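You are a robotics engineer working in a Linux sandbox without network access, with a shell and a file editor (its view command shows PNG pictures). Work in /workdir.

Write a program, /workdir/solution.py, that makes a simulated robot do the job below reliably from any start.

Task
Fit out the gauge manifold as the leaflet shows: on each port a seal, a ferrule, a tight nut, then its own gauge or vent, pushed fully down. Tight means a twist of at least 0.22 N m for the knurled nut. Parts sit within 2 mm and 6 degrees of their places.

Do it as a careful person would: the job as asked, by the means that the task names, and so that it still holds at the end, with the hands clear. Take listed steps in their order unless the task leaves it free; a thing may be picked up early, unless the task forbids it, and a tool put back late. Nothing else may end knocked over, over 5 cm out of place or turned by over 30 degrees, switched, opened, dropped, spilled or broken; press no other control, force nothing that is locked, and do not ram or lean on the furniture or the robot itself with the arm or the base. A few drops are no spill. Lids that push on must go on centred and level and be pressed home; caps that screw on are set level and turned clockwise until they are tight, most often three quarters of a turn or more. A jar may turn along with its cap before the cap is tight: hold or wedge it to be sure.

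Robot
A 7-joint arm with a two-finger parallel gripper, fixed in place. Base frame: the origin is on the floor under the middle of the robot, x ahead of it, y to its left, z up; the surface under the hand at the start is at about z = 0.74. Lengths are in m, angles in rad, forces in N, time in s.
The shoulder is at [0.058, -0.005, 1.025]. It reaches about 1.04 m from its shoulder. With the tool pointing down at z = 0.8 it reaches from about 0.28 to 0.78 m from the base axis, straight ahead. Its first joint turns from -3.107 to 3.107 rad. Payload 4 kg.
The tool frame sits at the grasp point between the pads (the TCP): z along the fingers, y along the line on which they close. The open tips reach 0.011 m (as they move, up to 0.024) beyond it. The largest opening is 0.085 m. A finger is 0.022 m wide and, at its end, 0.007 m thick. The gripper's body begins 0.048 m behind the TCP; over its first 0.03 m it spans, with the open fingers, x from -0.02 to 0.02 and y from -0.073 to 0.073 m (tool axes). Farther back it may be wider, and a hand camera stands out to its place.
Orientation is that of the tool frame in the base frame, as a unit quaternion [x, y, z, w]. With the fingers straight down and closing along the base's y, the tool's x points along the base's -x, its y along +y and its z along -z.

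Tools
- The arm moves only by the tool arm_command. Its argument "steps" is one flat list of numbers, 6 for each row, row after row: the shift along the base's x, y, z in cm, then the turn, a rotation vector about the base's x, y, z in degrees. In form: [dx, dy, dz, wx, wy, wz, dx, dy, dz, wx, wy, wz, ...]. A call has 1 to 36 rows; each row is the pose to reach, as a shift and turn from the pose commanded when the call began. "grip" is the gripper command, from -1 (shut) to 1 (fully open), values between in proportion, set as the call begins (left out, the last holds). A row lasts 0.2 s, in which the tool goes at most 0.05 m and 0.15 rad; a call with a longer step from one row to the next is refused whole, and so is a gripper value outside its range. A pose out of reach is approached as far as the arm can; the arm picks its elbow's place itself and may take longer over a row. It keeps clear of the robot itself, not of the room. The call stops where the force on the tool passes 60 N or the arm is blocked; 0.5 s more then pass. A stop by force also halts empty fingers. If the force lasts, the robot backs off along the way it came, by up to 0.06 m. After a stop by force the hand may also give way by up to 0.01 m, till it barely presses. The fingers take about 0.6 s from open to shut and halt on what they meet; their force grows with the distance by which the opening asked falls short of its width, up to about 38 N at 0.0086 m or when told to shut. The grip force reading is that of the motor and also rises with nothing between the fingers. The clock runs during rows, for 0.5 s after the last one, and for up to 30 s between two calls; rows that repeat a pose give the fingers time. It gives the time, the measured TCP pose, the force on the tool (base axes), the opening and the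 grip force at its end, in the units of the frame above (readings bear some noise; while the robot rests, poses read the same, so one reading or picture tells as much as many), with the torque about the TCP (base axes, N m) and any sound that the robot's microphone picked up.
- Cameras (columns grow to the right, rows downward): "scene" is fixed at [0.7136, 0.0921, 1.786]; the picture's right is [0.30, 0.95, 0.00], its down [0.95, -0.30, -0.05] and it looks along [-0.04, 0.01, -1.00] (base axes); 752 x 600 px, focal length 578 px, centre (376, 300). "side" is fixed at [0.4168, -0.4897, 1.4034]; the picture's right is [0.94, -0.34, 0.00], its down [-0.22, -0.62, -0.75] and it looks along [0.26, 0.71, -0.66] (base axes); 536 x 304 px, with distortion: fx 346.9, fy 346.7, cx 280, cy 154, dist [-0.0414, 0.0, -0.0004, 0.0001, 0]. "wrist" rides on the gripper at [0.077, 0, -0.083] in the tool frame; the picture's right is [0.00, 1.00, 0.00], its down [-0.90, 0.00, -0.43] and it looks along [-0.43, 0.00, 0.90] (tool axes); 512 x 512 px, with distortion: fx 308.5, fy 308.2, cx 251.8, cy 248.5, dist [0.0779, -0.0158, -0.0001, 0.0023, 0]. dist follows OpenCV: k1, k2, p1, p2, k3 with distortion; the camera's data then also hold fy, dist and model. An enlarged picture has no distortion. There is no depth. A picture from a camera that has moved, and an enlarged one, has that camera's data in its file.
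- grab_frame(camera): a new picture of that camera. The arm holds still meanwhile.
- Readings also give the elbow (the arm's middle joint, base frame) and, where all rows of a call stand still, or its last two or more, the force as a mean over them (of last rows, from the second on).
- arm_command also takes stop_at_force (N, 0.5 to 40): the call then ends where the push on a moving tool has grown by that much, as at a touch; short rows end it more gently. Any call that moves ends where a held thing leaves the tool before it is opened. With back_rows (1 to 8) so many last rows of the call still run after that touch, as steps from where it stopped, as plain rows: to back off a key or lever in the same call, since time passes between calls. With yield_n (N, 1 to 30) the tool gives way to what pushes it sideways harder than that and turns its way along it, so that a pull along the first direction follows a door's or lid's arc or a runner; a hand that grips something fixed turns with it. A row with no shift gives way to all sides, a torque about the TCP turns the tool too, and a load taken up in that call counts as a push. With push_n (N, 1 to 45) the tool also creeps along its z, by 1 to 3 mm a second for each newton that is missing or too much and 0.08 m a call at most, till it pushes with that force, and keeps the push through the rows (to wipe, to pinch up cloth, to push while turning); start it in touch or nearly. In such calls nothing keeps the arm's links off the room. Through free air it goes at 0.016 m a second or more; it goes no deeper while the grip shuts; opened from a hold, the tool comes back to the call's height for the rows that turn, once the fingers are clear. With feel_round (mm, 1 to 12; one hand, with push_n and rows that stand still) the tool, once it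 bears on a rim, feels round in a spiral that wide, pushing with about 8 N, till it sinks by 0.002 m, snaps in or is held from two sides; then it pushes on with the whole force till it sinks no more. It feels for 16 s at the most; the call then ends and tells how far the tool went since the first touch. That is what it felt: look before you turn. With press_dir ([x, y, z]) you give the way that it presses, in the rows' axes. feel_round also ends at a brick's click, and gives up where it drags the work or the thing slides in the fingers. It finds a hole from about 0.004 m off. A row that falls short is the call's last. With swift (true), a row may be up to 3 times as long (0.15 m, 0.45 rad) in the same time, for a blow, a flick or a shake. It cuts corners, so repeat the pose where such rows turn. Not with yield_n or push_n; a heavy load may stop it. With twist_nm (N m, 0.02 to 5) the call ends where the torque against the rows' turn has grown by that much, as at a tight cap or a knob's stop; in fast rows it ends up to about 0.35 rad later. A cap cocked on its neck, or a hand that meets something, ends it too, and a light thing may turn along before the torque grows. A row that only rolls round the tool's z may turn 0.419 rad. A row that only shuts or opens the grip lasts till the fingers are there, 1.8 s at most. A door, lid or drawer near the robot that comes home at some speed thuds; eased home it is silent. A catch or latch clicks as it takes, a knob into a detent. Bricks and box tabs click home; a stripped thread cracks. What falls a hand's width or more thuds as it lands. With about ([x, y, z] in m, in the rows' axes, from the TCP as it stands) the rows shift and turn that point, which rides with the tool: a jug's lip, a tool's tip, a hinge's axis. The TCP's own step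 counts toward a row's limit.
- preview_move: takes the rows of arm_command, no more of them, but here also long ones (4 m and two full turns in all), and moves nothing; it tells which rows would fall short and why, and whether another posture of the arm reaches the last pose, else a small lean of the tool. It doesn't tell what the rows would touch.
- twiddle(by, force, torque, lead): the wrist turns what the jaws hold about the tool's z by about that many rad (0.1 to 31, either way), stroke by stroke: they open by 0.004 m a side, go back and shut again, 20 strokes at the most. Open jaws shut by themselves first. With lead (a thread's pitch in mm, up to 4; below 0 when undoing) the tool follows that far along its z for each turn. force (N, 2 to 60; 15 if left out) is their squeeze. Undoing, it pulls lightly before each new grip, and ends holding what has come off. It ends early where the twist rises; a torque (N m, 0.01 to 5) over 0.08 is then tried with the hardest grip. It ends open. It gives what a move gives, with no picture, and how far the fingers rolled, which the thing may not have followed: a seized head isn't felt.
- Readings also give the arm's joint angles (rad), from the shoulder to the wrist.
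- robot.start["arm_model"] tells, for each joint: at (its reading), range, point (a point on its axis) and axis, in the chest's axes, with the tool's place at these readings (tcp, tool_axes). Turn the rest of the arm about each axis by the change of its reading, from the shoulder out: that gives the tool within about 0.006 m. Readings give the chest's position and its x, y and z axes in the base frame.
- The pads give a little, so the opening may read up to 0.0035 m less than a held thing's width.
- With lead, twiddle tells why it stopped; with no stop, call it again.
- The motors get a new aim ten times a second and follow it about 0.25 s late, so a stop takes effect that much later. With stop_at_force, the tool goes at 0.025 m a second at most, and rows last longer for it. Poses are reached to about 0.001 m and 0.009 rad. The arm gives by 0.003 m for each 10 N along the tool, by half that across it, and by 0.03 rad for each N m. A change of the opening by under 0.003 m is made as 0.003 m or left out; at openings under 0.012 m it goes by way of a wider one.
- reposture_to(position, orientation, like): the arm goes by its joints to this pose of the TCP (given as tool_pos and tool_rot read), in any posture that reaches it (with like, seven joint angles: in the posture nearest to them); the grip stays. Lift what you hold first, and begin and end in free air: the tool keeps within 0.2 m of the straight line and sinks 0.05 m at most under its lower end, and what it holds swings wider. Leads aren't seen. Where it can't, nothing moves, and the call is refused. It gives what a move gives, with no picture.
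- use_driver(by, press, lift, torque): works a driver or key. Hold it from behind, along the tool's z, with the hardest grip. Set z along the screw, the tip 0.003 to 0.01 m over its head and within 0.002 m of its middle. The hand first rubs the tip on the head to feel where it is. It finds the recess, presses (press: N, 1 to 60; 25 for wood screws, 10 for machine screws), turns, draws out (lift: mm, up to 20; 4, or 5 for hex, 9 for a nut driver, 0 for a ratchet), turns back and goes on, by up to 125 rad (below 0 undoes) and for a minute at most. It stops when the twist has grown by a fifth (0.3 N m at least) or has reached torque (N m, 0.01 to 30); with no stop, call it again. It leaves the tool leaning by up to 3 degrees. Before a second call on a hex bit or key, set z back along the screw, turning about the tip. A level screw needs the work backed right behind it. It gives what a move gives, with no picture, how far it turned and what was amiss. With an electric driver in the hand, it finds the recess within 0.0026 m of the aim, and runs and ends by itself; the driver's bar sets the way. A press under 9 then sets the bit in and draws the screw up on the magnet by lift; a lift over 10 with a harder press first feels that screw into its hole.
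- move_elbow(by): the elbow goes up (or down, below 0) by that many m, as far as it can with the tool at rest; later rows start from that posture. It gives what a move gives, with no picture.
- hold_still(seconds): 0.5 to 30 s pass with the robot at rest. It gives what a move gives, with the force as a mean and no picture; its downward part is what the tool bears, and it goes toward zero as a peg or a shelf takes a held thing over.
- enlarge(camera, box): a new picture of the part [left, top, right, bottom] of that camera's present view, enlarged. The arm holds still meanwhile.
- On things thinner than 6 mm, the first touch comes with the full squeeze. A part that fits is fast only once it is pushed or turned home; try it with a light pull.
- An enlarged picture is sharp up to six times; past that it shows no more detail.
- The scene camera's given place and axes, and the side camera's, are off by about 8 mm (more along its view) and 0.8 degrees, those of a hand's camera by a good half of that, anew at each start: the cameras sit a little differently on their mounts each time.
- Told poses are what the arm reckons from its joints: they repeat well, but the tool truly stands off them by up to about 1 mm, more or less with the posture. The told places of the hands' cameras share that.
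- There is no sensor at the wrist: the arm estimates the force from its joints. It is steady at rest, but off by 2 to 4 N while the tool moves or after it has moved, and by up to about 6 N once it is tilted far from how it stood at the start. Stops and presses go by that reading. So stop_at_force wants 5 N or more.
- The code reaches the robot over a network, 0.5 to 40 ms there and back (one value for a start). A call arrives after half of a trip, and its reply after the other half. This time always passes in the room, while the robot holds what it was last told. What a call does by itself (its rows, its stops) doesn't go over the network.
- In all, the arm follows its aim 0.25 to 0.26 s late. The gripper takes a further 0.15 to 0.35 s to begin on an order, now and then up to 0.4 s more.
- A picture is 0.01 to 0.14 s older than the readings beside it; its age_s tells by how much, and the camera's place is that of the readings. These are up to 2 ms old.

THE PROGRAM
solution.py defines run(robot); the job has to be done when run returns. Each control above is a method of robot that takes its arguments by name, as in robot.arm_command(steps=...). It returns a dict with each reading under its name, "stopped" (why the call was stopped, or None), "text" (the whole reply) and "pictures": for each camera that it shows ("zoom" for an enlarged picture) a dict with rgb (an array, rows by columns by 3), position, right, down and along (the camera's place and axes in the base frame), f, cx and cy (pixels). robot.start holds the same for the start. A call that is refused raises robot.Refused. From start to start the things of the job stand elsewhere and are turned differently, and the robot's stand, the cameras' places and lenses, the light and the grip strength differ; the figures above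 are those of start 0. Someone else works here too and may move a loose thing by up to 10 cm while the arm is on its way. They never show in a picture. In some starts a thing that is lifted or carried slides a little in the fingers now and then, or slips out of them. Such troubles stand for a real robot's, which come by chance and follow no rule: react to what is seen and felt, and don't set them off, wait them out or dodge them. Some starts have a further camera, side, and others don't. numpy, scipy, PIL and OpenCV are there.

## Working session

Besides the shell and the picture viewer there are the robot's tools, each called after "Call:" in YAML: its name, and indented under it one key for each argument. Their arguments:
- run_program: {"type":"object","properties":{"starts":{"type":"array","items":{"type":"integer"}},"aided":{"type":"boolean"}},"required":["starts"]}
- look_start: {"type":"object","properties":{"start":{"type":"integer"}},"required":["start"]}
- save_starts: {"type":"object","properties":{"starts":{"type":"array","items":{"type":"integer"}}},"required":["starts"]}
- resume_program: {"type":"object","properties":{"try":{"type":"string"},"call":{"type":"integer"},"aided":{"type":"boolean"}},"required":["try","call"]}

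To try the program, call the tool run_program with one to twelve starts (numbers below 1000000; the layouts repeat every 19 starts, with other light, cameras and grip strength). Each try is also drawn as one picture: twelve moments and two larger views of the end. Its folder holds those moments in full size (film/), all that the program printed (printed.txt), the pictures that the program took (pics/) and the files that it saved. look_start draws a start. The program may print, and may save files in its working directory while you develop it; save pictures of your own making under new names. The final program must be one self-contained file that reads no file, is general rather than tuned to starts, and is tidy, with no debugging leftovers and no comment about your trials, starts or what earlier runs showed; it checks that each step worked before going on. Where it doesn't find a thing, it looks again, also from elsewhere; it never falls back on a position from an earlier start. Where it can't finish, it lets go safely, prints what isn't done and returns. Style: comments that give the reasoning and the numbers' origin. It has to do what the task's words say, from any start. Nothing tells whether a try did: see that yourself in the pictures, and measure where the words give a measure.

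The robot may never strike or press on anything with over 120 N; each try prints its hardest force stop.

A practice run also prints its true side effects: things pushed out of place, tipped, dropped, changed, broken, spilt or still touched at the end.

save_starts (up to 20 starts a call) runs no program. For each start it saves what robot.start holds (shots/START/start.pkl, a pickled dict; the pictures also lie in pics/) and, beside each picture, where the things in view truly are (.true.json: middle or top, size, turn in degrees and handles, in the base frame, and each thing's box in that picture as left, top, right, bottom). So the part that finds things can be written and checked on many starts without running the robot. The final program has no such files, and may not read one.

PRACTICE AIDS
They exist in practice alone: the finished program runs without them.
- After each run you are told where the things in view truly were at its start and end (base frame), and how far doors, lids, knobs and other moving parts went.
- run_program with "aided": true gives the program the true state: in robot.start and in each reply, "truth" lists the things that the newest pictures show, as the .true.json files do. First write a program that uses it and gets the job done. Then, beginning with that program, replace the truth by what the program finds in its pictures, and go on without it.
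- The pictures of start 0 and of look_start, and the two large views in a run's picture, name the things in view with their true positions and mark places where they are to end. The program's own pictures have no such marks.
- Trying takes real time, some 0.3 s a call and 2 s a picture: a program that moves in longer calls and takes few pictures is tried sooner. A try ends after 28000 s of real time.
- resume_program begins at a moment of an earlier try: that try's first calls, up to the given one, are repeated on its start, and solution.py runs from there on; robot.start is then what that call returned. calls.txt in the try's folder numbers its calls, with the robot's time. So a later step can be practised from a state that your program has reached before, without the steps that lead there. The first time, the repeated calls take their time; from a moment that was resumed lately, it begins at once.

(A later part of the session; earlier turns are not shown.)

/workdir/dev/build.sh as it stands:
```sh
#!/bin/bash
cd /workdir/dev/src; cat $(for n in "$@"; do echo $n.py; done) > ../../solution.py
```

```bash
cd /workdir; ls; ls dev dev/src; wc -l dev/src/*; cat dev/b.sh dev/r.sh dev/lg.sh
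```

```text
dev
pics
runs
shots
solution.py
start0
v
dev:
b.sh
ba0.py
base0.py
base1.py
build.sh
cal.pkl
calls.py
cat.py
drops.py
ds.py
e1.py
e2.py
e3.py
e4.py
e5.py
e6.py
e7.py
e8.py
e9.py
ed.py
fixed.pkl
hand.py
holds.py
lg.sh
lib.py
mont.py
prof.py
q.py
r.sh
src
src_026
src_029
src_034
src_035
src_036
src_038
src_039
src_051
strays.pkl
sum.py
t1.py
t10.py
t11.py
t12.py
t13.py
t14.py
t15.py
t16.py
t17.py
t18.py
t19.py
t2.py
t20.py
t21.py
t22.py
t23.py
t24.py
t25.py
t26.py
t27.py
t28.py
t3.py
t4.py
t5.py
t6.py
t7.py
t8.py
t9.py
vis0.py

dev/src:
a_head.py
b_vision.py
c_world.py
d_arm.py
e_plan.py
f_job.py
rec.py
x1.py
x10.py
x11.py
x12.py
x13.py
x14.py
x15.py
x2.py
x3.py
x4.py
x5.py
x6.py
x7.py
x8.py
x9.py
   226 dev/src/a_head.py
   389 dev/src/b_vision.py
   226 dev/src/c_world.py
   206 dev/src/d_arm.py
   151 dev/src/e_plan.py
   725 dev/src/f_job.py
    64 dev/src/rec.py
    16 dev/src/x1.py
    35 dev/src/x10.py
    15 dev/src/x11.py
    10 dev/src/x12.py
     6 dev/src/x13.py
     8 dev/src/x14.py
    11 dev/src/x15.py
     2 dev/src/x2.py
    26 dev/src/x3.py
    10 dev/src/x4.py
    31 dev/src/x5.py
    12 dev/src/x6.py
    16 dev/src/x7.py
    17 dev/src/x8.py
     8 dev/src/x9.py
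  2210 total
#!/bin/bash
/workdir/dev/build.sh a_head b_vision c_world d_arm e_plan f_job "$@" rec; python3 -m pyflakes /workdir/solution.py 2>/dev/null; python3 -c "exec(open('/workdir/solution.py').read())"
#!/bin/bash
# r.sh statefile [extra sources]
st=$1; shift; /workdir/dev/b.sh "$@"; echo "STATE = $(cat $st)" >> /workdir/solution.py
#!/bin/bash
# lg.sh RUN a b [width]
awk -v a=$2 -v b=$3 '{n=substr($1,2,length($1)-2)+0; if(n>=a&&n<=b) print}' /workdir/runs/$1/log.txt | grep -v "\] travel\|\] things\|\] stroke" | cut -c1-${4:-200}
```

```bash
cd /workdir; cat dev/src/a_head* dev/src/b_vision*
```

```text
"""Fits out the gauge manifold: a seal, a ferrule, a tight nut and a gauge on each of four ports.

The steps follow the leaflet: all seals, all ferrules, all nuts, then the gauges. The hand camera
is first calibrated on the ports, which are bolted down. From then on each wide picture updates a
list of the loose things, and each grasp is chosen against that list for reach and clearance. A
part is measured on the table, again in the fingers, and last in its place.

Lengths are in m and angles in rad; the tables of shapes are in mm.
"""
import itertools
from contextlib import suppress
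from copy import copy
from dataclasses import dataclass, replace
from functools import cached_property

import cv2
import numpy as np
from scipy.optimize import least_squares
from scipy.spatial.transform import Rotation

MM = 0.001
DEG = np.pi / 180
EAST, NORTH, UP = np.eye(3)


class Trouble(Exception):
    """A step did not work; the caller looks again and tries anew."""


class NoRoom(Trouble):
    """No grasp fits; something has to be set aside first."""


class Lost(Trouble):
    """A part is nowhere to be seen."""


# ---------------------------------------------------------------------------------- geometry

def unit(v):
    return v / np.linalg.norm(v, axis=-1, keepdims=True)


def wrap(angle):
    return (angle + np.pi) % (2 * np.pi) - np.pi


def heading(v):
    return np.arctan2(v[..., 1], v[..., 0])


def gap(a, b):
    """Distance as seen from above."""
    return np.linalg.norm((a - b)[..., :2], axis=-1)


def turn(rotvec):
    return Rotation.from_rotvec(rotvec).as_matrix()


def lattice(*axes):
    """All combinations of the given values, one to a row."""
    return np.stack(np.meshgrid(*axes, indexing="ij"), -1).reshape(-1, len(axes)).astype(float)


def circle(radius, z=0.0, n=48):
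    a = np.arange(n) * 2 * np.pi / n
    return np.stack([radius * np.cos(a), radius * np.sin(a), np.full(n, z)], 1)


@dataclass(eq=False)
class Pose:
    """A frame: its origin, and its axes as the columns of R."""
    p: np.ndarray
    R: np.ndarray

    @staticmethod
    def level(p, yaw=0.0):
        return Pose(np.array(p, float), turn(UP * yaw))

    @property
    def axis(self):
        return self.R[:, 2]

    @property
    def yaw(self):
        return heading(self.R[:, 0])

    def __call__(self, local):
        return np.asarray(local) @ self.R.T + self.p

    def __mul__(self, inner):
        return Pose(self(inner.p), self.R @ inner.R)

    def local(self, points):
        return (np.asarray(points) - self.p) @ self.R

    def inverse(self):
        return Pose(self.local(np.zeros(3)), self.R.T)

    def shifted(self, by):
        return Pose(self.p + by, self.R)

    def turned(self, rotvec, pivot):
        R = turn(rotvec)
        return Pose(R @ (self.p - pivot) + pivot, R @ self.R)


# ------------------------------------------------------------------------------------ shapes
# All sizes were measured in enlarged pictures of the calibrated hand camera.

MAT, WHITE, DARK, YELLOW, RED, BLUE, GREEN, OTHER, STEEL, BRASS = range(10)
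SHINE = {STEEL: WHITE, BRASS: YELLOW}   # bare metal has a colour only where it mirrors the ceiling


class Shape:
    """A turned part. Its outline runs up the outside and, for a ring, down the inside, as
    (radius, height over the foot) and, for a gauge, the finish of the stretch that follows."""

    def __init__(self, name, outline, creases, grip_at=0.0):
        self.name = name
        self.outline = np.array([row[:2] for row in outline]) * MM
        self.finishes = [row[-1] for row in outline]
        self.creases = np.array(creases) * MM   # the circles that show as edges
        self.radius, self.height = self.outline.max(0)
        self.grip_at = grip_at * MM             # the height at which the pads bear
        # The section on a 0.25 mm raster, shrunk so that no surface hides itself.
        section = np.zeros((480, 128), np.uint8)
        cv2.fillPoly(section, [np.round(self.outline / (0.25 * MM) + [0, 8]).astype(np.int32)], 1)
        self.section = cv2.erode(section, np.ones((3, 3), np.uint8))

    def hides(self, points, eye):
        """Which points, given in the part's frame, it hides from an eye in that frame."""
        walk = points[:, None] + unit(eye - points)[:, None] * np.geomspace(MM, 0.11, 40)[:, None]
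        r = np.clip(np.hypot(walk[..., 0], walk[..., 1]) / (0.25 * MM) + 0.5, 0, 127).astype(int)
        z = np.clip(walk[..., 2] / (0.25 * MM) + 8.5, 0, 479).astype(int)
        return self.section[z, r].any(1)

    def stretches(self):
        return zip(self.outline, self.outline[1:], self.finishes)

    def edges(self, eye):
        """Points on the visible creases and long flanks, and the way the edge runs at each."""
        points = [circle(r, z, 72) for r, z in self.creases]
        ways = [np.cross(UP, ring) for ring in points]
        for (r0, z0), (r1, z1), _ in self.stretches():
            if r0 == r1 and z1 - z0 > 10 * MM and np.hypot(*eye[:2]) > 1.3 * r0:
                spread = np.arccos(r0 / np.hypot(*eye[:2]))
                for a in heading(eye) + np.array([-spread, spread]):
                    points.append(lattice([r0 * np.cos(a)], [r0 * np.sin(a)], np.arange(z0, z1, MM)))
                    ways.append(np.tile(UP, (len(points[-1]), 1)))
        points, ways = np.vstack(points), unit(np.vstack(ways))
        seen = ~self.hides(points, eye)
        return points[seen], ways[seen]


class Torus(Shape):
    """A ring of round cord: its edges are its outline, which depends on the eye."""

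    def edges(self, eye):
        cord = self.height / 2
        core = circle(self.radius - cord, cord, 72)
        ways = unit(np.cross(UP, core))
        out = cord * unit(np.cross(ways, eye - core))
        return np.vstack([core + out, core - out]), np.vstack([ways, ways])


SEAL = Torus("seal", [(10, 2), (10.6, 0), (13.4, 0), (14, 2), (13.4, 4), (10.6, 4)], creases=[], grip_at=2)
FERRULE = Shape("ferrule", [(14, 0), (14, 9), (13, 10), (10.7, 10), (9.8, 9), (9.8, 0)],
                creases=[(14, 9), (13, 10), (10.7, 10), (9.8, 9)], grip_at=7)
NUT = Shape("nut", [(20.5, 0), (20.5, 17), (19.7, 18), (11.3, 18), (10, 17), (10, 14), (17, 14), (17, 0)],
            creases=[(20.5, 17), (19.7, 18), (11.3, 18), (10, 17)], grip_at=9)
UPENDED_NUT = Shape("upended nut", [(20.5, 0), (20.5, 17), (19.7, 18), (18, 18), (17, 17), (17, 4), (10, 4), (10, 0)],
                    creases=[(20.5, 17), (19.7, 18), (18, 18), (17, 17), (10, 4)])
PORT = Shape("port", [(15, 0), (15, 9), (16.8, 11), (16.8, 19.3), (16.2, 20), (15, 20), (14.2, 19.3),
                      (14.2, 12.8), (10.6, 12.8), (9.9, 12), (9.9, 0)],
             creases=[(16.8, 19.3), (16.2, 20), (15, 20), (14.2, 19.3), (10.6, 12.8)])

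STEM = [(0, 0, OTHER), (9.5, 0, STEEL), (9.5, 42, OTHER)]
VENT = Shape("vent fitting",
             STEM + [(13, 42, BRASS), (13, 70, BRASS), (4.5, 70, OTHER), (4.5, 76, YELLOW),
                     (17.2, 76, YELLOW), (17.2, 90, YELLOW), (15, 92, YELLOW), (0, 92, YELLOW)],
             creases=[(9.5, 0), (13, 42), (13, 70), (17.2, 76), (17, 90), (15, 92)], grip_at=83)
COLD_CATHODE = Shape("cold cathode gauge",
                     STEM + [(17, 42, STEEL), (17, 50, BLUE), (25, 50, BLUE), (25, 94, BLUE),
                             (23, 96, BLUE), (7, 96, STEEL), (7, 110, STEEL), (0, 110, STEEL)],
                     creases=[(9.5, 0), (25, 50), (25, 94), (23, 96), (7, 110)], grip_at=78)
THERMOCOUPLE = Shape("thermocouple gauge",
                     STEM + [(15.8, 42, GREEN), (15.8, 84, GREEN), (14.8, 84, DARK), (14.8, 93, DARK),
                             (14, 94, DARK), (3.8, 94, DARK), (3.8, 105, DARK), (0, 105, DARK)],
                     creases=[(9.5, 0), (15.8, 42), (15.8, 84), (14.8, 93), (14, 94), (3.8, 105)], grip_at=70)
THERMAL = Shape("thermal gauge",
                STEM + [(13, 42, STEEL), (13, 50, RED), (20, 50, RED), (20, 97, RED), (17, 100, RED),
                        (6, 100, DARK), (6, 108, DARK), (0, 108, DARK)],
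                creases=[(9.5, 0), (20, 50), (20, 97), (17, 100), (6, 108)], grip_at=80)

RINGS = (SEAL, FERRULE, NUT)
# In the leaflet's order from the yellow end cap: VENT, HIGH VAC, FORELINE, ROUGH.
GAUGES = (VENT, COLD_CATHODE, THERMOCOUPLE, THERMAL)
PAINT = {VENT: YELLOW, COLD_CATHODE: BLUE, THERMOCOUPLE: GREEN, THERMAL: RED}

# The manifold's frame lies on the table under the middle of its bar, x away from the end cap.
PORT_FEET = np.array([[x, 0, 56] for x in (-120, -40, 40, 120)]) * MM
BAR_TOP = 52 * MM
END_CAP = np.array([-176, 0, 50]) * MM
RIDGE_Y, RIDGE_TOP = 30 * MM, 15 * MM   # the seals lie on two ridges that run along their board's x
LEAFLET_SLOPE = np.array([0, np.sin(30 * DEG), np.cos(30 * DEG)])   # from its lower edge, x, up


@dataclass(eq=False)
class Thing:
    """A loose part; the origin of its pose is the middle of its foot."""
    shape: Shape
    pose: Pose
    score: float = 0.0    # how well it matched when it was last seen
    askew: bool = False   # a ring that may not lie flat, or the right way up, as its pose says
    steep: bool = False   # such a ring on its side; then its faces look along the y of its pose

    @property
    def middle(self):
        return self.pose(UP * self.shape.height / 2)

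    @property
    def upright(self):
        return self.pose.axis[2] > 0.7


# ------------------------------------------------------------------------------------ vision

MAT_RGB = np.array([68, 130, 142])   # the teal mat in plain light; it serves as the grey card
CLEAR = 1.0                          # edge scores: 1.3 to 6 on a part, up to 0.6 beside it


class View:
    """A picture and its camera. `mount` corrects the camera's told place: a shift and a turn in
    its own axes. `gain` carries a colour balance over to a picture that shows little mat."""

    def __init__(self, picture, mount=np.zeros(6), gain=None):
        self.f = picture["f"]
        self.centre = np.array([picture["cx"], picture["cy"]]) - 0.5
        self.rgb = np.ascontiguousarray(picture["rgb"])
        u, _, vt = np.linalg.svd(np.array([picture["right"], picture["down"], picture["along"]]).T)
        self.told = Pose(np.array(picture["position"]), u @ vt)
        self.camera = self.told * Pose(mount[:3], turn(mount[3:]))
        self.unseen = np.zeros(self.rgb.shape[:2], np.uint8)
        self.gain = self.balance() if gain is None else gain
        self.shares = {}

    def pixels(self, points):
        q = self.camera.local(points)
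        return self.centre + self.f * q[..., :2] / np.maximum(q[..., 2:], MM)

    def on_plane(self, pixel, z):
        ray = self.camera.R @ np.append((np.asarray(pixel) - self.centre) / self.f, 1)
        return self.camera.p + ray * (z - self.camera.p[2]) / min(ray[2], -1e-6)

    def sample(self, image, points, beyond=0):
        at = self.pixels(points).astype(np.float32)
        rows = at.reshape(-1, at.shape[-2], 2)
        values = cv2.remap(image, rows, None, cv2.INTER_LINEAR, borderValue=beyond)
        return values.reshape(at.shape[:-1] + image.shape[2:])

    def cover(self, corners):
        """Marks what lies behind the convex body with these corners as unseen."""
        at = np.clip(self.pixels(corners), -2e4, 2e4).astype(np.int32)
        cv2.fillConvexPoly(self.unseen, cv2.convexHull(at), 1)
        self.shares.clear()

    def sees(self, points):
        return self.sample(self.unseen, np.atleast_2d(points), beyond=1) == 0

    def balance(self):
        h, s, v = cv2.split(cv2.cvtColor(self.rgb.astype(np.float32), cv2.COLOR_RGB2HSV))
        mat = (h > 165) & (h < 205) & (s > 0.3) & (v > 60)
        return MAT_RGB / np.median(self.rgb[mat], 0) if mat.mean() > 0.02 else np.ones(3)

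    @cached_property
    def even(self):
        return cv2.GaussianBlur((self.rgb * self.gain).astype(np.float32), (0, 0), 0.6)

    @cached_property
    def colours(self):
        """The colour class of each pixel, by hue (degrees), saturation and brightness."""
        h, s, v = cv2.split(cv2.cvtColor(self.even, cv2.COLOR_RGB2HSV))
        tinted = (s > 0.3) & (s * v > 20)
        return np.select([tinted & ((h < 14) | (h > 340)), tinted & (h > 22) & (h < 68),
                          tinted & (h > 95) & (h < 168), tinted & (h >= 168) & (h < 207),
                          tinted & (h >= 207) & (h < 245), tinted, v > 118],
                         [RED, YELLOW, GREEN, MAT, BLUE, OTHER, WHITE], DARK).astype(np.uint8)

    def share(self, colour, points):
        """How far the picture has this colour at each point, from 0 to 1."""
        if colour not in self.shares:
            mask = (self.colours == colour) & (self.unseen == 0)
            self.shares[colour] = cv2.GaussianBlur(mask.astype(np.float32), (0, 0), 1.0)
        return self.sample(self.shares[colour], points)

    def blobs(self, colour, z, least):
        """Middles, on the plane at z, of patches of this colour of at least that area (m^2)."""
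        mask = ((self.colours == colour) & (self.unseen == 0)).astype(np.uint8)
        _, _, stats, middles = cv2.connectedComponentsWithStats(mask)
        found = []
        for area, middle in zip(stats[1:, cv2.CC_STAT_AREA], middles[1:]):
            at = self.on_plane(middle, z)
            if area > 8 and least < area * (self.camera.local(at)[2] / self.f) ** 2 < 0.005:
                found.append(at)
        return found

    @cached_property
    def slopes(self):
        """Squared slopes (xx, xy, yy) summed over the colours, so that any contrast is an edge."""
        smooth = cv2.GaussianBlur(self.rgb.astype(np.float32), (0, 0), 1.2)
        gy, gx = np.gradient(smooth, axis=(0, 1))
        return np.stack([(gx * gx).sum(2), (gx * gy).sum(2), (gy * gy).sum(2)], 2)


def best_fit(score, points, pose, pivot, ways, finest=1 / 8):
    """Moves `points` of a body at `pose` to where `score` is highest; gives that pose and score.

    `ways` lists (shift, turn about pivot, count): a step and how many of them are tried either
    way. The best of that grid is then polished with ever smaller steps."""
    steps = np.array([np.append(shift, rotvec) for shift, rotvec, _ in ways])
    arms = (pose(points) - pivot).astype(np.float32)

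    def best_of(trials):
        scores = []
        for chunk in np.array_split(trials @ steps, 1 + len(trials) * len(points) // 300000):
            turned = arms @ turn(chunk[:, 3:]).transpose(0, 2, 1)
            scores.append(score(turned + pivot + chunk[:, None, :3]))
        scores = np.concatenate(scores)
        return trials[scores.argmax()], scores.max()

    x, value = best_of(lattice(*[range(-count, count + 1) for _, _, count in ways]))
    around, size = lattice(*[(0, -1, 1)] * len(ways)), 0.5
    for _ in range(40):
        better, value = best_of(x + size * around)
        size /= 2 if np.array_equal(better, x) else 1
        x = better
        if size < finest:
            break
    return pose.turned((x @ steps)[3:], pivot).shifted((x @ steps)[:3]), value


def slide(direction, step, count):
    return direction * step, np.zeros(3), count


def swing(axis, step, count):
    return np.zeros(3), axis * step, count


def fit_colours(views, pattern, pose, pivot, ways):
    """Fits a pattern, a list of (points, colour, weight); the score is a mean over the views."""
    ends = np.cumsum([len(points) for points, _, _ in pattern])

    def score(trials):
        groups = np.split(trials, ends[:-1], axis=1)
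        return sum(weight * view.share(colour, group).mean(1) for view in views
                   for group, (_, colour, weight) in zip(groups, pattern)) / len(views)

    return best_fit(score, np.vstack([points for points, _, _ in pattern]), pose, pivot, ways)


def fit_edges(view, edges, pose, pivot, ways):
    """Fits edges, given as points and directions. An edge scores by the root of the slope across
    it less that along it: strong contrasts don't dominate, and texture counts for nothing."""
    points, directions = edges
    seen = view.sees(pose(points))
    if seen.sum() < 30:
        return pose, 0.0
    points, directions = points[seen], directions[seen]
    tx, ty = unit(view.pixels(pose(points + directions * MM)) - view.pixels(pose(points))).T
    across = np.stack([ty * ty, -2 * tx * ty, tx * tx], 1).astype(np.float32)
    along = np.stack([tx * tx, 2 * tx * ty, ty * ty], 1).astype(np.float32)

    def score(trials):
        slopes = view.sample(view.slopes, trials)
        root = [np.sqrt(np.sqrt(np.abs(np.einsum("knc,nc->kn", slopes, w)))) for w in (across, along)]
        return (root[0] - root[1]).mean(1)

    return best_fit(score, points, pose, pivot, ways, finest=1 / 32)


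def fit_shape(view, shape, pose, ways, stretch=1.0):
    """Fits a part's edges; which of them show is settled anew once it is nearly found."""
    for these in (ways, [(shift, rotvec, 1) for shift, rotvec, _ in ways]):
        points, directions = shape.edges(pose.local(view.camera.p) / stretch)
        pose, score = fit_edges(view, (points * stretch, directions * stretch), pose, pose(points.mean(0)), these)
    return pose, score


def sight_lines(view, point):
    """Two directions across the line of sight to a point, and the one along it."""
    ray = unit(point - view.camera.p)
    up = unit(np.cross(view.camera.R[:, 0], ray))
    return np.cross(ray, up), up, ray


def sideways(step, count):
    return [slide(EAST, step, count), slide(NORTH, step, count)]


def frame_points(half_x, half_y, z, step=8):
    """Points round a rectangle; the arguments are in mm."""
    xs, ys = (np.linspace(-h, h, 2 + int(2 * h / step)) for h in (half_x, half_y))
    return np.vstack([lattice(xs, [-half_y, half_y], [z]), lattice([-half_x, half_x], ys, [z])]) * MM


def on_leaflet(points):
    return points[:, :1] * EAST + points[:, 1:2] * LEAFLET_SLOPE + 0.15 * LEAFLET_SLOPE


# Each pattern has its colour just inside the body's rim, and lacks it just outside.
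MANIFOLD_LOOK = [(frame_points(151, 19, 56), WHITE, 1), (frame_points(159, 27, 56), WHITE, -1),
                 (lattice([-179, -173], [-10, 0, 10], [52]) * MM, YELLOW, 0.3),
                 (lattice([-110, -88, 88, 110], [-58, -45, 45, 58], [6]) * MM, DARK, 0.3)]
RACK_LOOK = [(frame_points(61, 61, 30, 12), DARK, 0.5), (frame_points(25, 25, 30, 12), DARK, 0.5),
             (frame_points(69, 69, 30, 12), DARK, -0.6), (frame_points(85, 85, 0, 16), MAT, 0.3)]
BOARD_LOOK = [(frame_points(51, 51, 3, 12), WHITE, 0.6), (frame_points(10, 10, 3), WHITE, 0.4),
              (frame_points(59, 59, 3, 12), WHITE, -0.6), (frame_points(66, 66, 0, 16), MAT, 0.3)]
LEAFLET_LOOK = [(on_leaflet(frame_points(208, 146, 0, 16)), WHITE, 0.5),
                (on_leaflet(frame_points(218, 156, 0, 16)), WHITE, -0.3),
                (on_leaflet(lattice([-260, -240, -225, -216, 216, 225, 240, 260],
                                    [-140, -110, -80, -50], [0]) * MM), WHITE, -0.3),
                (on_leaflet(lattice(np.linspace(-200, 200, 21), [-144, -130], [0]) * MM), WHITE, 0.5),
                (lattice(np.linspace(-200, 200, 21), [-5, -15], [0]) * MM, MAT, 0.4)]


def on_table(step, count, turn_step, turn_count):
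    return sideways(step, count) + [swing(UP, turn_step, turn_count)]


def find_manifold(view, table):
    """Tries the bar at every heading from each yellow patch that could be its end cap."""
    fits = [fit_colours([view], MANIFOLD_LOOK, Pose.level(cap - END_CAP), cap,
                        on_table(5 * MM, 1, 3 * DEG, 60))
            for cap in view.blobs(YELLOW, table + END_CAP[2], 100e-6) if 0.25 < gap(cap, 0) < 1.1]
    pose, score = max(fits, key=lambda fit: fit[1], default=(None, 0))
    return pose if score > 0.85 else None


def find_square(views, look, near):
    """The rack or the seals' board, within 0.2 m of `near`."""
    pose, score = fit_colours(views, look, near, near.p, on_table(12 * MM, 17, 15 * DEG, 3))
    return fit_colours(views, look, pose, pose.p, on_table(3 * MM, 2, 3 * DEG, 3))


def fit_ridges(view, board):
    """The board is square; only the edges of its ridges tell which way round it lies."""
    points = lattice(np.linspace(-44, 44, 45), [-35.5, -24.5, 24.5, 35.5], [RIDGE_TOP / MM]) * MM
    fits = [fit_edges(view, (points, np.tile(EAST, (len(points), 1))), board.turned(UP * quarter, board.p),
                      board.p, on_table(MM, 4, 1.5 * DEG, 3)) for quarter in (0, np.pi / 2)]
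    log('ridges', [(round(p.yaw / DEG), round(float(s), 2)) for p, s in fits]) #DEV
    return max(fits, key=lambda fit: fit[1])


def follow_square(view, look, pose):
    """Where the rack or the board is now. It is sought anew only if its old place is in view and bare."""
    if view.share(MAT, pose(frame_points(45, 45, 0))).mean() < 0.1:
        nearby, score = fit_colours([view], look, pose, pose.p, on_table(3 * MM, 2, 3 * DEG, 1))
        return nearby if score > 1 and gap(nearby.p, pose.p) > 3 * MM else pose
    moved, score = find_square([view], look, pose)
    return moved if score > 0.8 else pose


def find_leaflet(views, near):
    return fit_colours(views, LEAFLET_LOOK, near, near.p, on_table(14 * MM, 12, 4 * DEG, 9))


def ring_contrast(view, shape):
    """An image in which this kind of ring is brighter than its hole and than its surroundings,
    and the difference that counts as full."""
    r, g, b = cv2.split(view.even)
    if shape is FERRULE:
        return np.maximum((r + g) / 2 - b, -10), 40   # else black on teal would pass for brass
    if shape is NUT:
        return np.minimum(r, b), 45
    return -(g + b) / 2, 35


def find_rings(view, shape, foot_z, around, reach, least):
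    """Level rings within `reach` of `around`, as (score, foot), the best first. The score is the
    share of 16 spokes along which the ring stands out, so a partly hidden one still counts."""
    step = 1.25 * MM
    count = int(reach / step) + 24
    ticks = np.arange(-count, count + 1) * step
    plane = lattice(around[0] + ticks, around[1] + ticks, [foot_z + shape.height])
    plane = plane.reshape(len(ticks), len(ticks), 3)
    image, full = ring_contrast(view, shape)
    flat = view.sample(np.where(view.unseen > 0, np.float32("nan"), image), plane, beyond=np.nan)
    inner, outer = shape.outline[:, 0].min(), shape.radius

    def at(offset):
        i, j = 24 + np.round(offset[:2] / step).astype(int)
        return flat[i:i + len(ticks) - 48, j:j + len(ticks) - 48]

    score = 0
    for spoke in circle(1, n=16):
        beside = np.maximum(at(spoke * (inner - 3.5 * MM)), at(spoke * (outer + 3.5 * MM)))
        score = score + np.nan_to_num(np.clip((at(spoke * (inner + outer) / 2) - beside) / full, -0.5, 1.5))
    score = cv2.GaussianBlur(score / 16, (0, 0), 0.7)
    found = []
    while score.max() > least and len(found) < 8:
        i, j = np.unravel_index(score.argmax(), score.shape)
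        found.append((score[i, j], plane[i + 24, j + 24] - UP * shape.height))
        cv2.circle(score, (int(j), int(i)), int(1.6 * outer / step), 0, -1)
    return found


def gauge_look(shape, pose, camera):
    """The colour pattern of a gauge: its faces, and a rim round them that lacks its colours. Small
    faces weigh by the root of their size, as it is they that tell standing from lying."""
    eye, up = pose.local(camera), pose.R[2]
    faces, rim = {}, []
    for (r0, z0), (r1, z1), finish in shape.stretches():
        length = np.hypot(r1 - r0, z1 - z0)
        count = max(1, round(length / (4 * MM)))
        for share in (np.arange(count) + 0.5) / count if finish != OTHER else ():
            r = r0 + share * (r1 - r0)
            ring = circle(r, z0 + share * (z1 - z0), max(5, int(1.5 * r / MM)))
            normal = (unit(ring * [1, 1, 0]) * (z1 - z0) - UP * (r1 - r0)) / length
            sight = unit(eye - ring)
            facing = np.sum(normal * sight, 1)
            shows = (facing > 0.35) & ~shape.hides(ring, eye)
            if finish in SHINE:
                shows &= (2 * facing[:, None] * normal - sight) @ up > 0.4
            else:
                rim += [ring + 3.5 * MM * normal, ring + 7 * MM * normal]
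            faces.setdefault(SHINE.get(finish, finish), []).extend(ring[shows])
    faces = {colour: np.array(points) for colour, points in faces.items() if len(points) > 2}
    rim = np.vstack(rim)
    rim = rim[~shape.hides(rim, eye) & ~shape.hides(rim, 2 * rim - eye)]
    rim = rim[::1 + len(rim) // 120]
    total = sum(np.sqrt(len(points)) for points in faces.values())
    return ([(points[::1 + len(points) // 90], colour, np.sqrt(len(points)) / total) for colour, points in faces.items()]
            + [(rim, colour, -1.0) for colour in {PAINT[shape], max(faces, key=lambda c: len(faces[c]))}])


def resting(shape, middle, table, lying_towards=None):
    """The pose of a gauge whose head is over `middle`: on its stem, or with its head that way."""
    if lying_towards is None:
        return Pose.level([middle[0], middle[1], table])
    # The vent's knob is too short to lie on, so it rests on knob and stem, head 6 degrees up.
    pitch = 84 * DEG if shape is VENT else 90 * DEG
    R = turn(UP * lying_towards) @ turn(NORTH * pitch)
    return Pose(np.append(middle[:2], table + shape.radius) - R[:, 2] * shape.grip_at, R)


def fit_gauge(view, shape, pose, step, count):
    ways = sideways(step, count) if pose.axis[2] > 0.7 else on_table(step, count, 8 * DEG, 1)
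    return fit_colours([view], gauge_look(shape, pose, view.camera.p), pose, pose(UP * shape.grip_at), ways)


def find_gauge(view, shape, table, allowed):
    """Tries the gauge standing and lying at each patch of its colour; gives (pose, score). Of a
    gauge that is partly hidden or seen at a flat angle, one can't tell whether it stands or lies."""
    def heads(colour, height, least):
        return [head for head in view.blobs(colour, table + height, least) if allowed(head)
                and unit(view.camera.p - head)[2] > 0.55 and view.sees(head + circle(shape.radius + 8 * MM)).all()]

    fits = [fit_gauge(view, shape, resting(shape, head, table), 4 * MM, 5)
            for colour in [PAINT[shape], DARK][:1 + (shape is THERMOCOUPLE)] for head in heads(colour, shape.grip_at, 150e-6)]
    fits += [fit_gauge(view, shape, resting(shape, head, table, towards), 5 * MM, 3)
             for head in heads(PAINT[shape], shape.radius, 300e-6) for towards in np.arange(12) * 30 * DEG]
    pose, score = max(fits, key=lambda fit: fit[1], default=(None, 0))
    if score < 0.3 or view.sees(part_corners(shape, pose)).mean() < 0.85:
        return None, 0
    return fit_gauge(view, shape, pose, 2 * MM, 1)


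def upended(view, pose):
    """Whether a nut there shows its open side."""
    up, down = (fit_shape(view, shape, pose, sideways(0.6 * MM, 10))[1] for shape in (NUT, UPENDED_NUT))
    log('polarity', up, down) #DEV
    return down > max(up, CLEAR)


def ring_patches(view, shape):
    """The rectangle round each whole patch of such a ring's colour: its middle, and half of each side."""
    red, green, blue = cv2.split(view.even)
    if shape is FERRULE:
        mask = view.colours == YELLOW
    elif shape is NUT:   # darker grey is shadow
        mask = np.isin(view.colours, (WHITE, DARK)) & (green > 60)
    else:   # the seal's brown, about (60, 41, 34), shows only in enlargements
        mask = (red > 1.15 * green) & (red < 2.4 * green) & (blue > 0.6 * green) & (green < 90)
        mask = cv2.medianBlur(mask.astype(np.uint8), 5) > 0
    mask &= cv2.dilate(view.unseen, np.ones((5, 5), np.uint8)) == 0
    contours, _ = cv2.findContours(mask.astype(np.uint8), cv2.RETR_LIST, cv2.CHAIN_APPROX_SIMPLE)
    boxes = [cv2.boxPoints(cv2.minAreaRect(contour)) for contour in contours
             if cv2.contourArea(contour, True) < -25 and 0 < contour.min() and contour.max() < len(mask) - 1]
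    return [(box.mean(0), (box[1] - box[0]) / 2, (box[2] - box[1]) / 2) for box in boxes]


def find_on_port(view, shape, home):
    """The pose of such a part on the port, at or near `home`, or None. The rims of a port pass for
    a part's edges, so its colour has to show first; a nut is known by hiding the brass."""
    if shape in GAUGES:   # one that has caught on the seal stands 14 mm high
        pose, score = fit_gauge(view, shape, home.shifted(UP * 7 * MM), 2 * MM, 3)
        log('colour', score) #DEV
        return fit_shape(view, shape, pose, sideways(0.8 * MM, 4) + [slide(UP, 2 * MM, 4)])[0] if score > 0.5 else None
    if shape is NUT:
        pose, score = fit_shape(view, shape, home, sideways(0.6 * MM, 14))
        brass = view.share(YELLOW, pose(circle(12.5 * MM, NUT.height))).mean()
        return pose if score > CLEAR and brass < 0.2 else None
    if shape is SEAL:   # black against the steel rim: all round the ledge and not in the bore, if it lies flat
        green, middle = view.even[..., 1], home(UP * SEAL.grip_at)
        rim = np.median(view.sample(green, middle + circle(15.6 * MM, 5 * MM)))
        ledge, bore = (view.sample(green, middle + circle(r * MM)) < 0.45 * rim for r in (12, 7.5))
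        log('seal', ledge.mean(), bore.mean()) #DEV
        if ledge.mean() > 0.95 and bore.mean() < 0.05:
            return home
        return home.shifted(UP * 6 * MM) if ledge.mean() + bore.mean() > 0.1 else None
    rings = find_rings(view, shape, home.p[2], home.p, 0.016, 0.6)
    return fit_shape(view, shape, Pose.level(rings[0][1]), sideways(0.4 * MM, 4))[0] if rings else None
```

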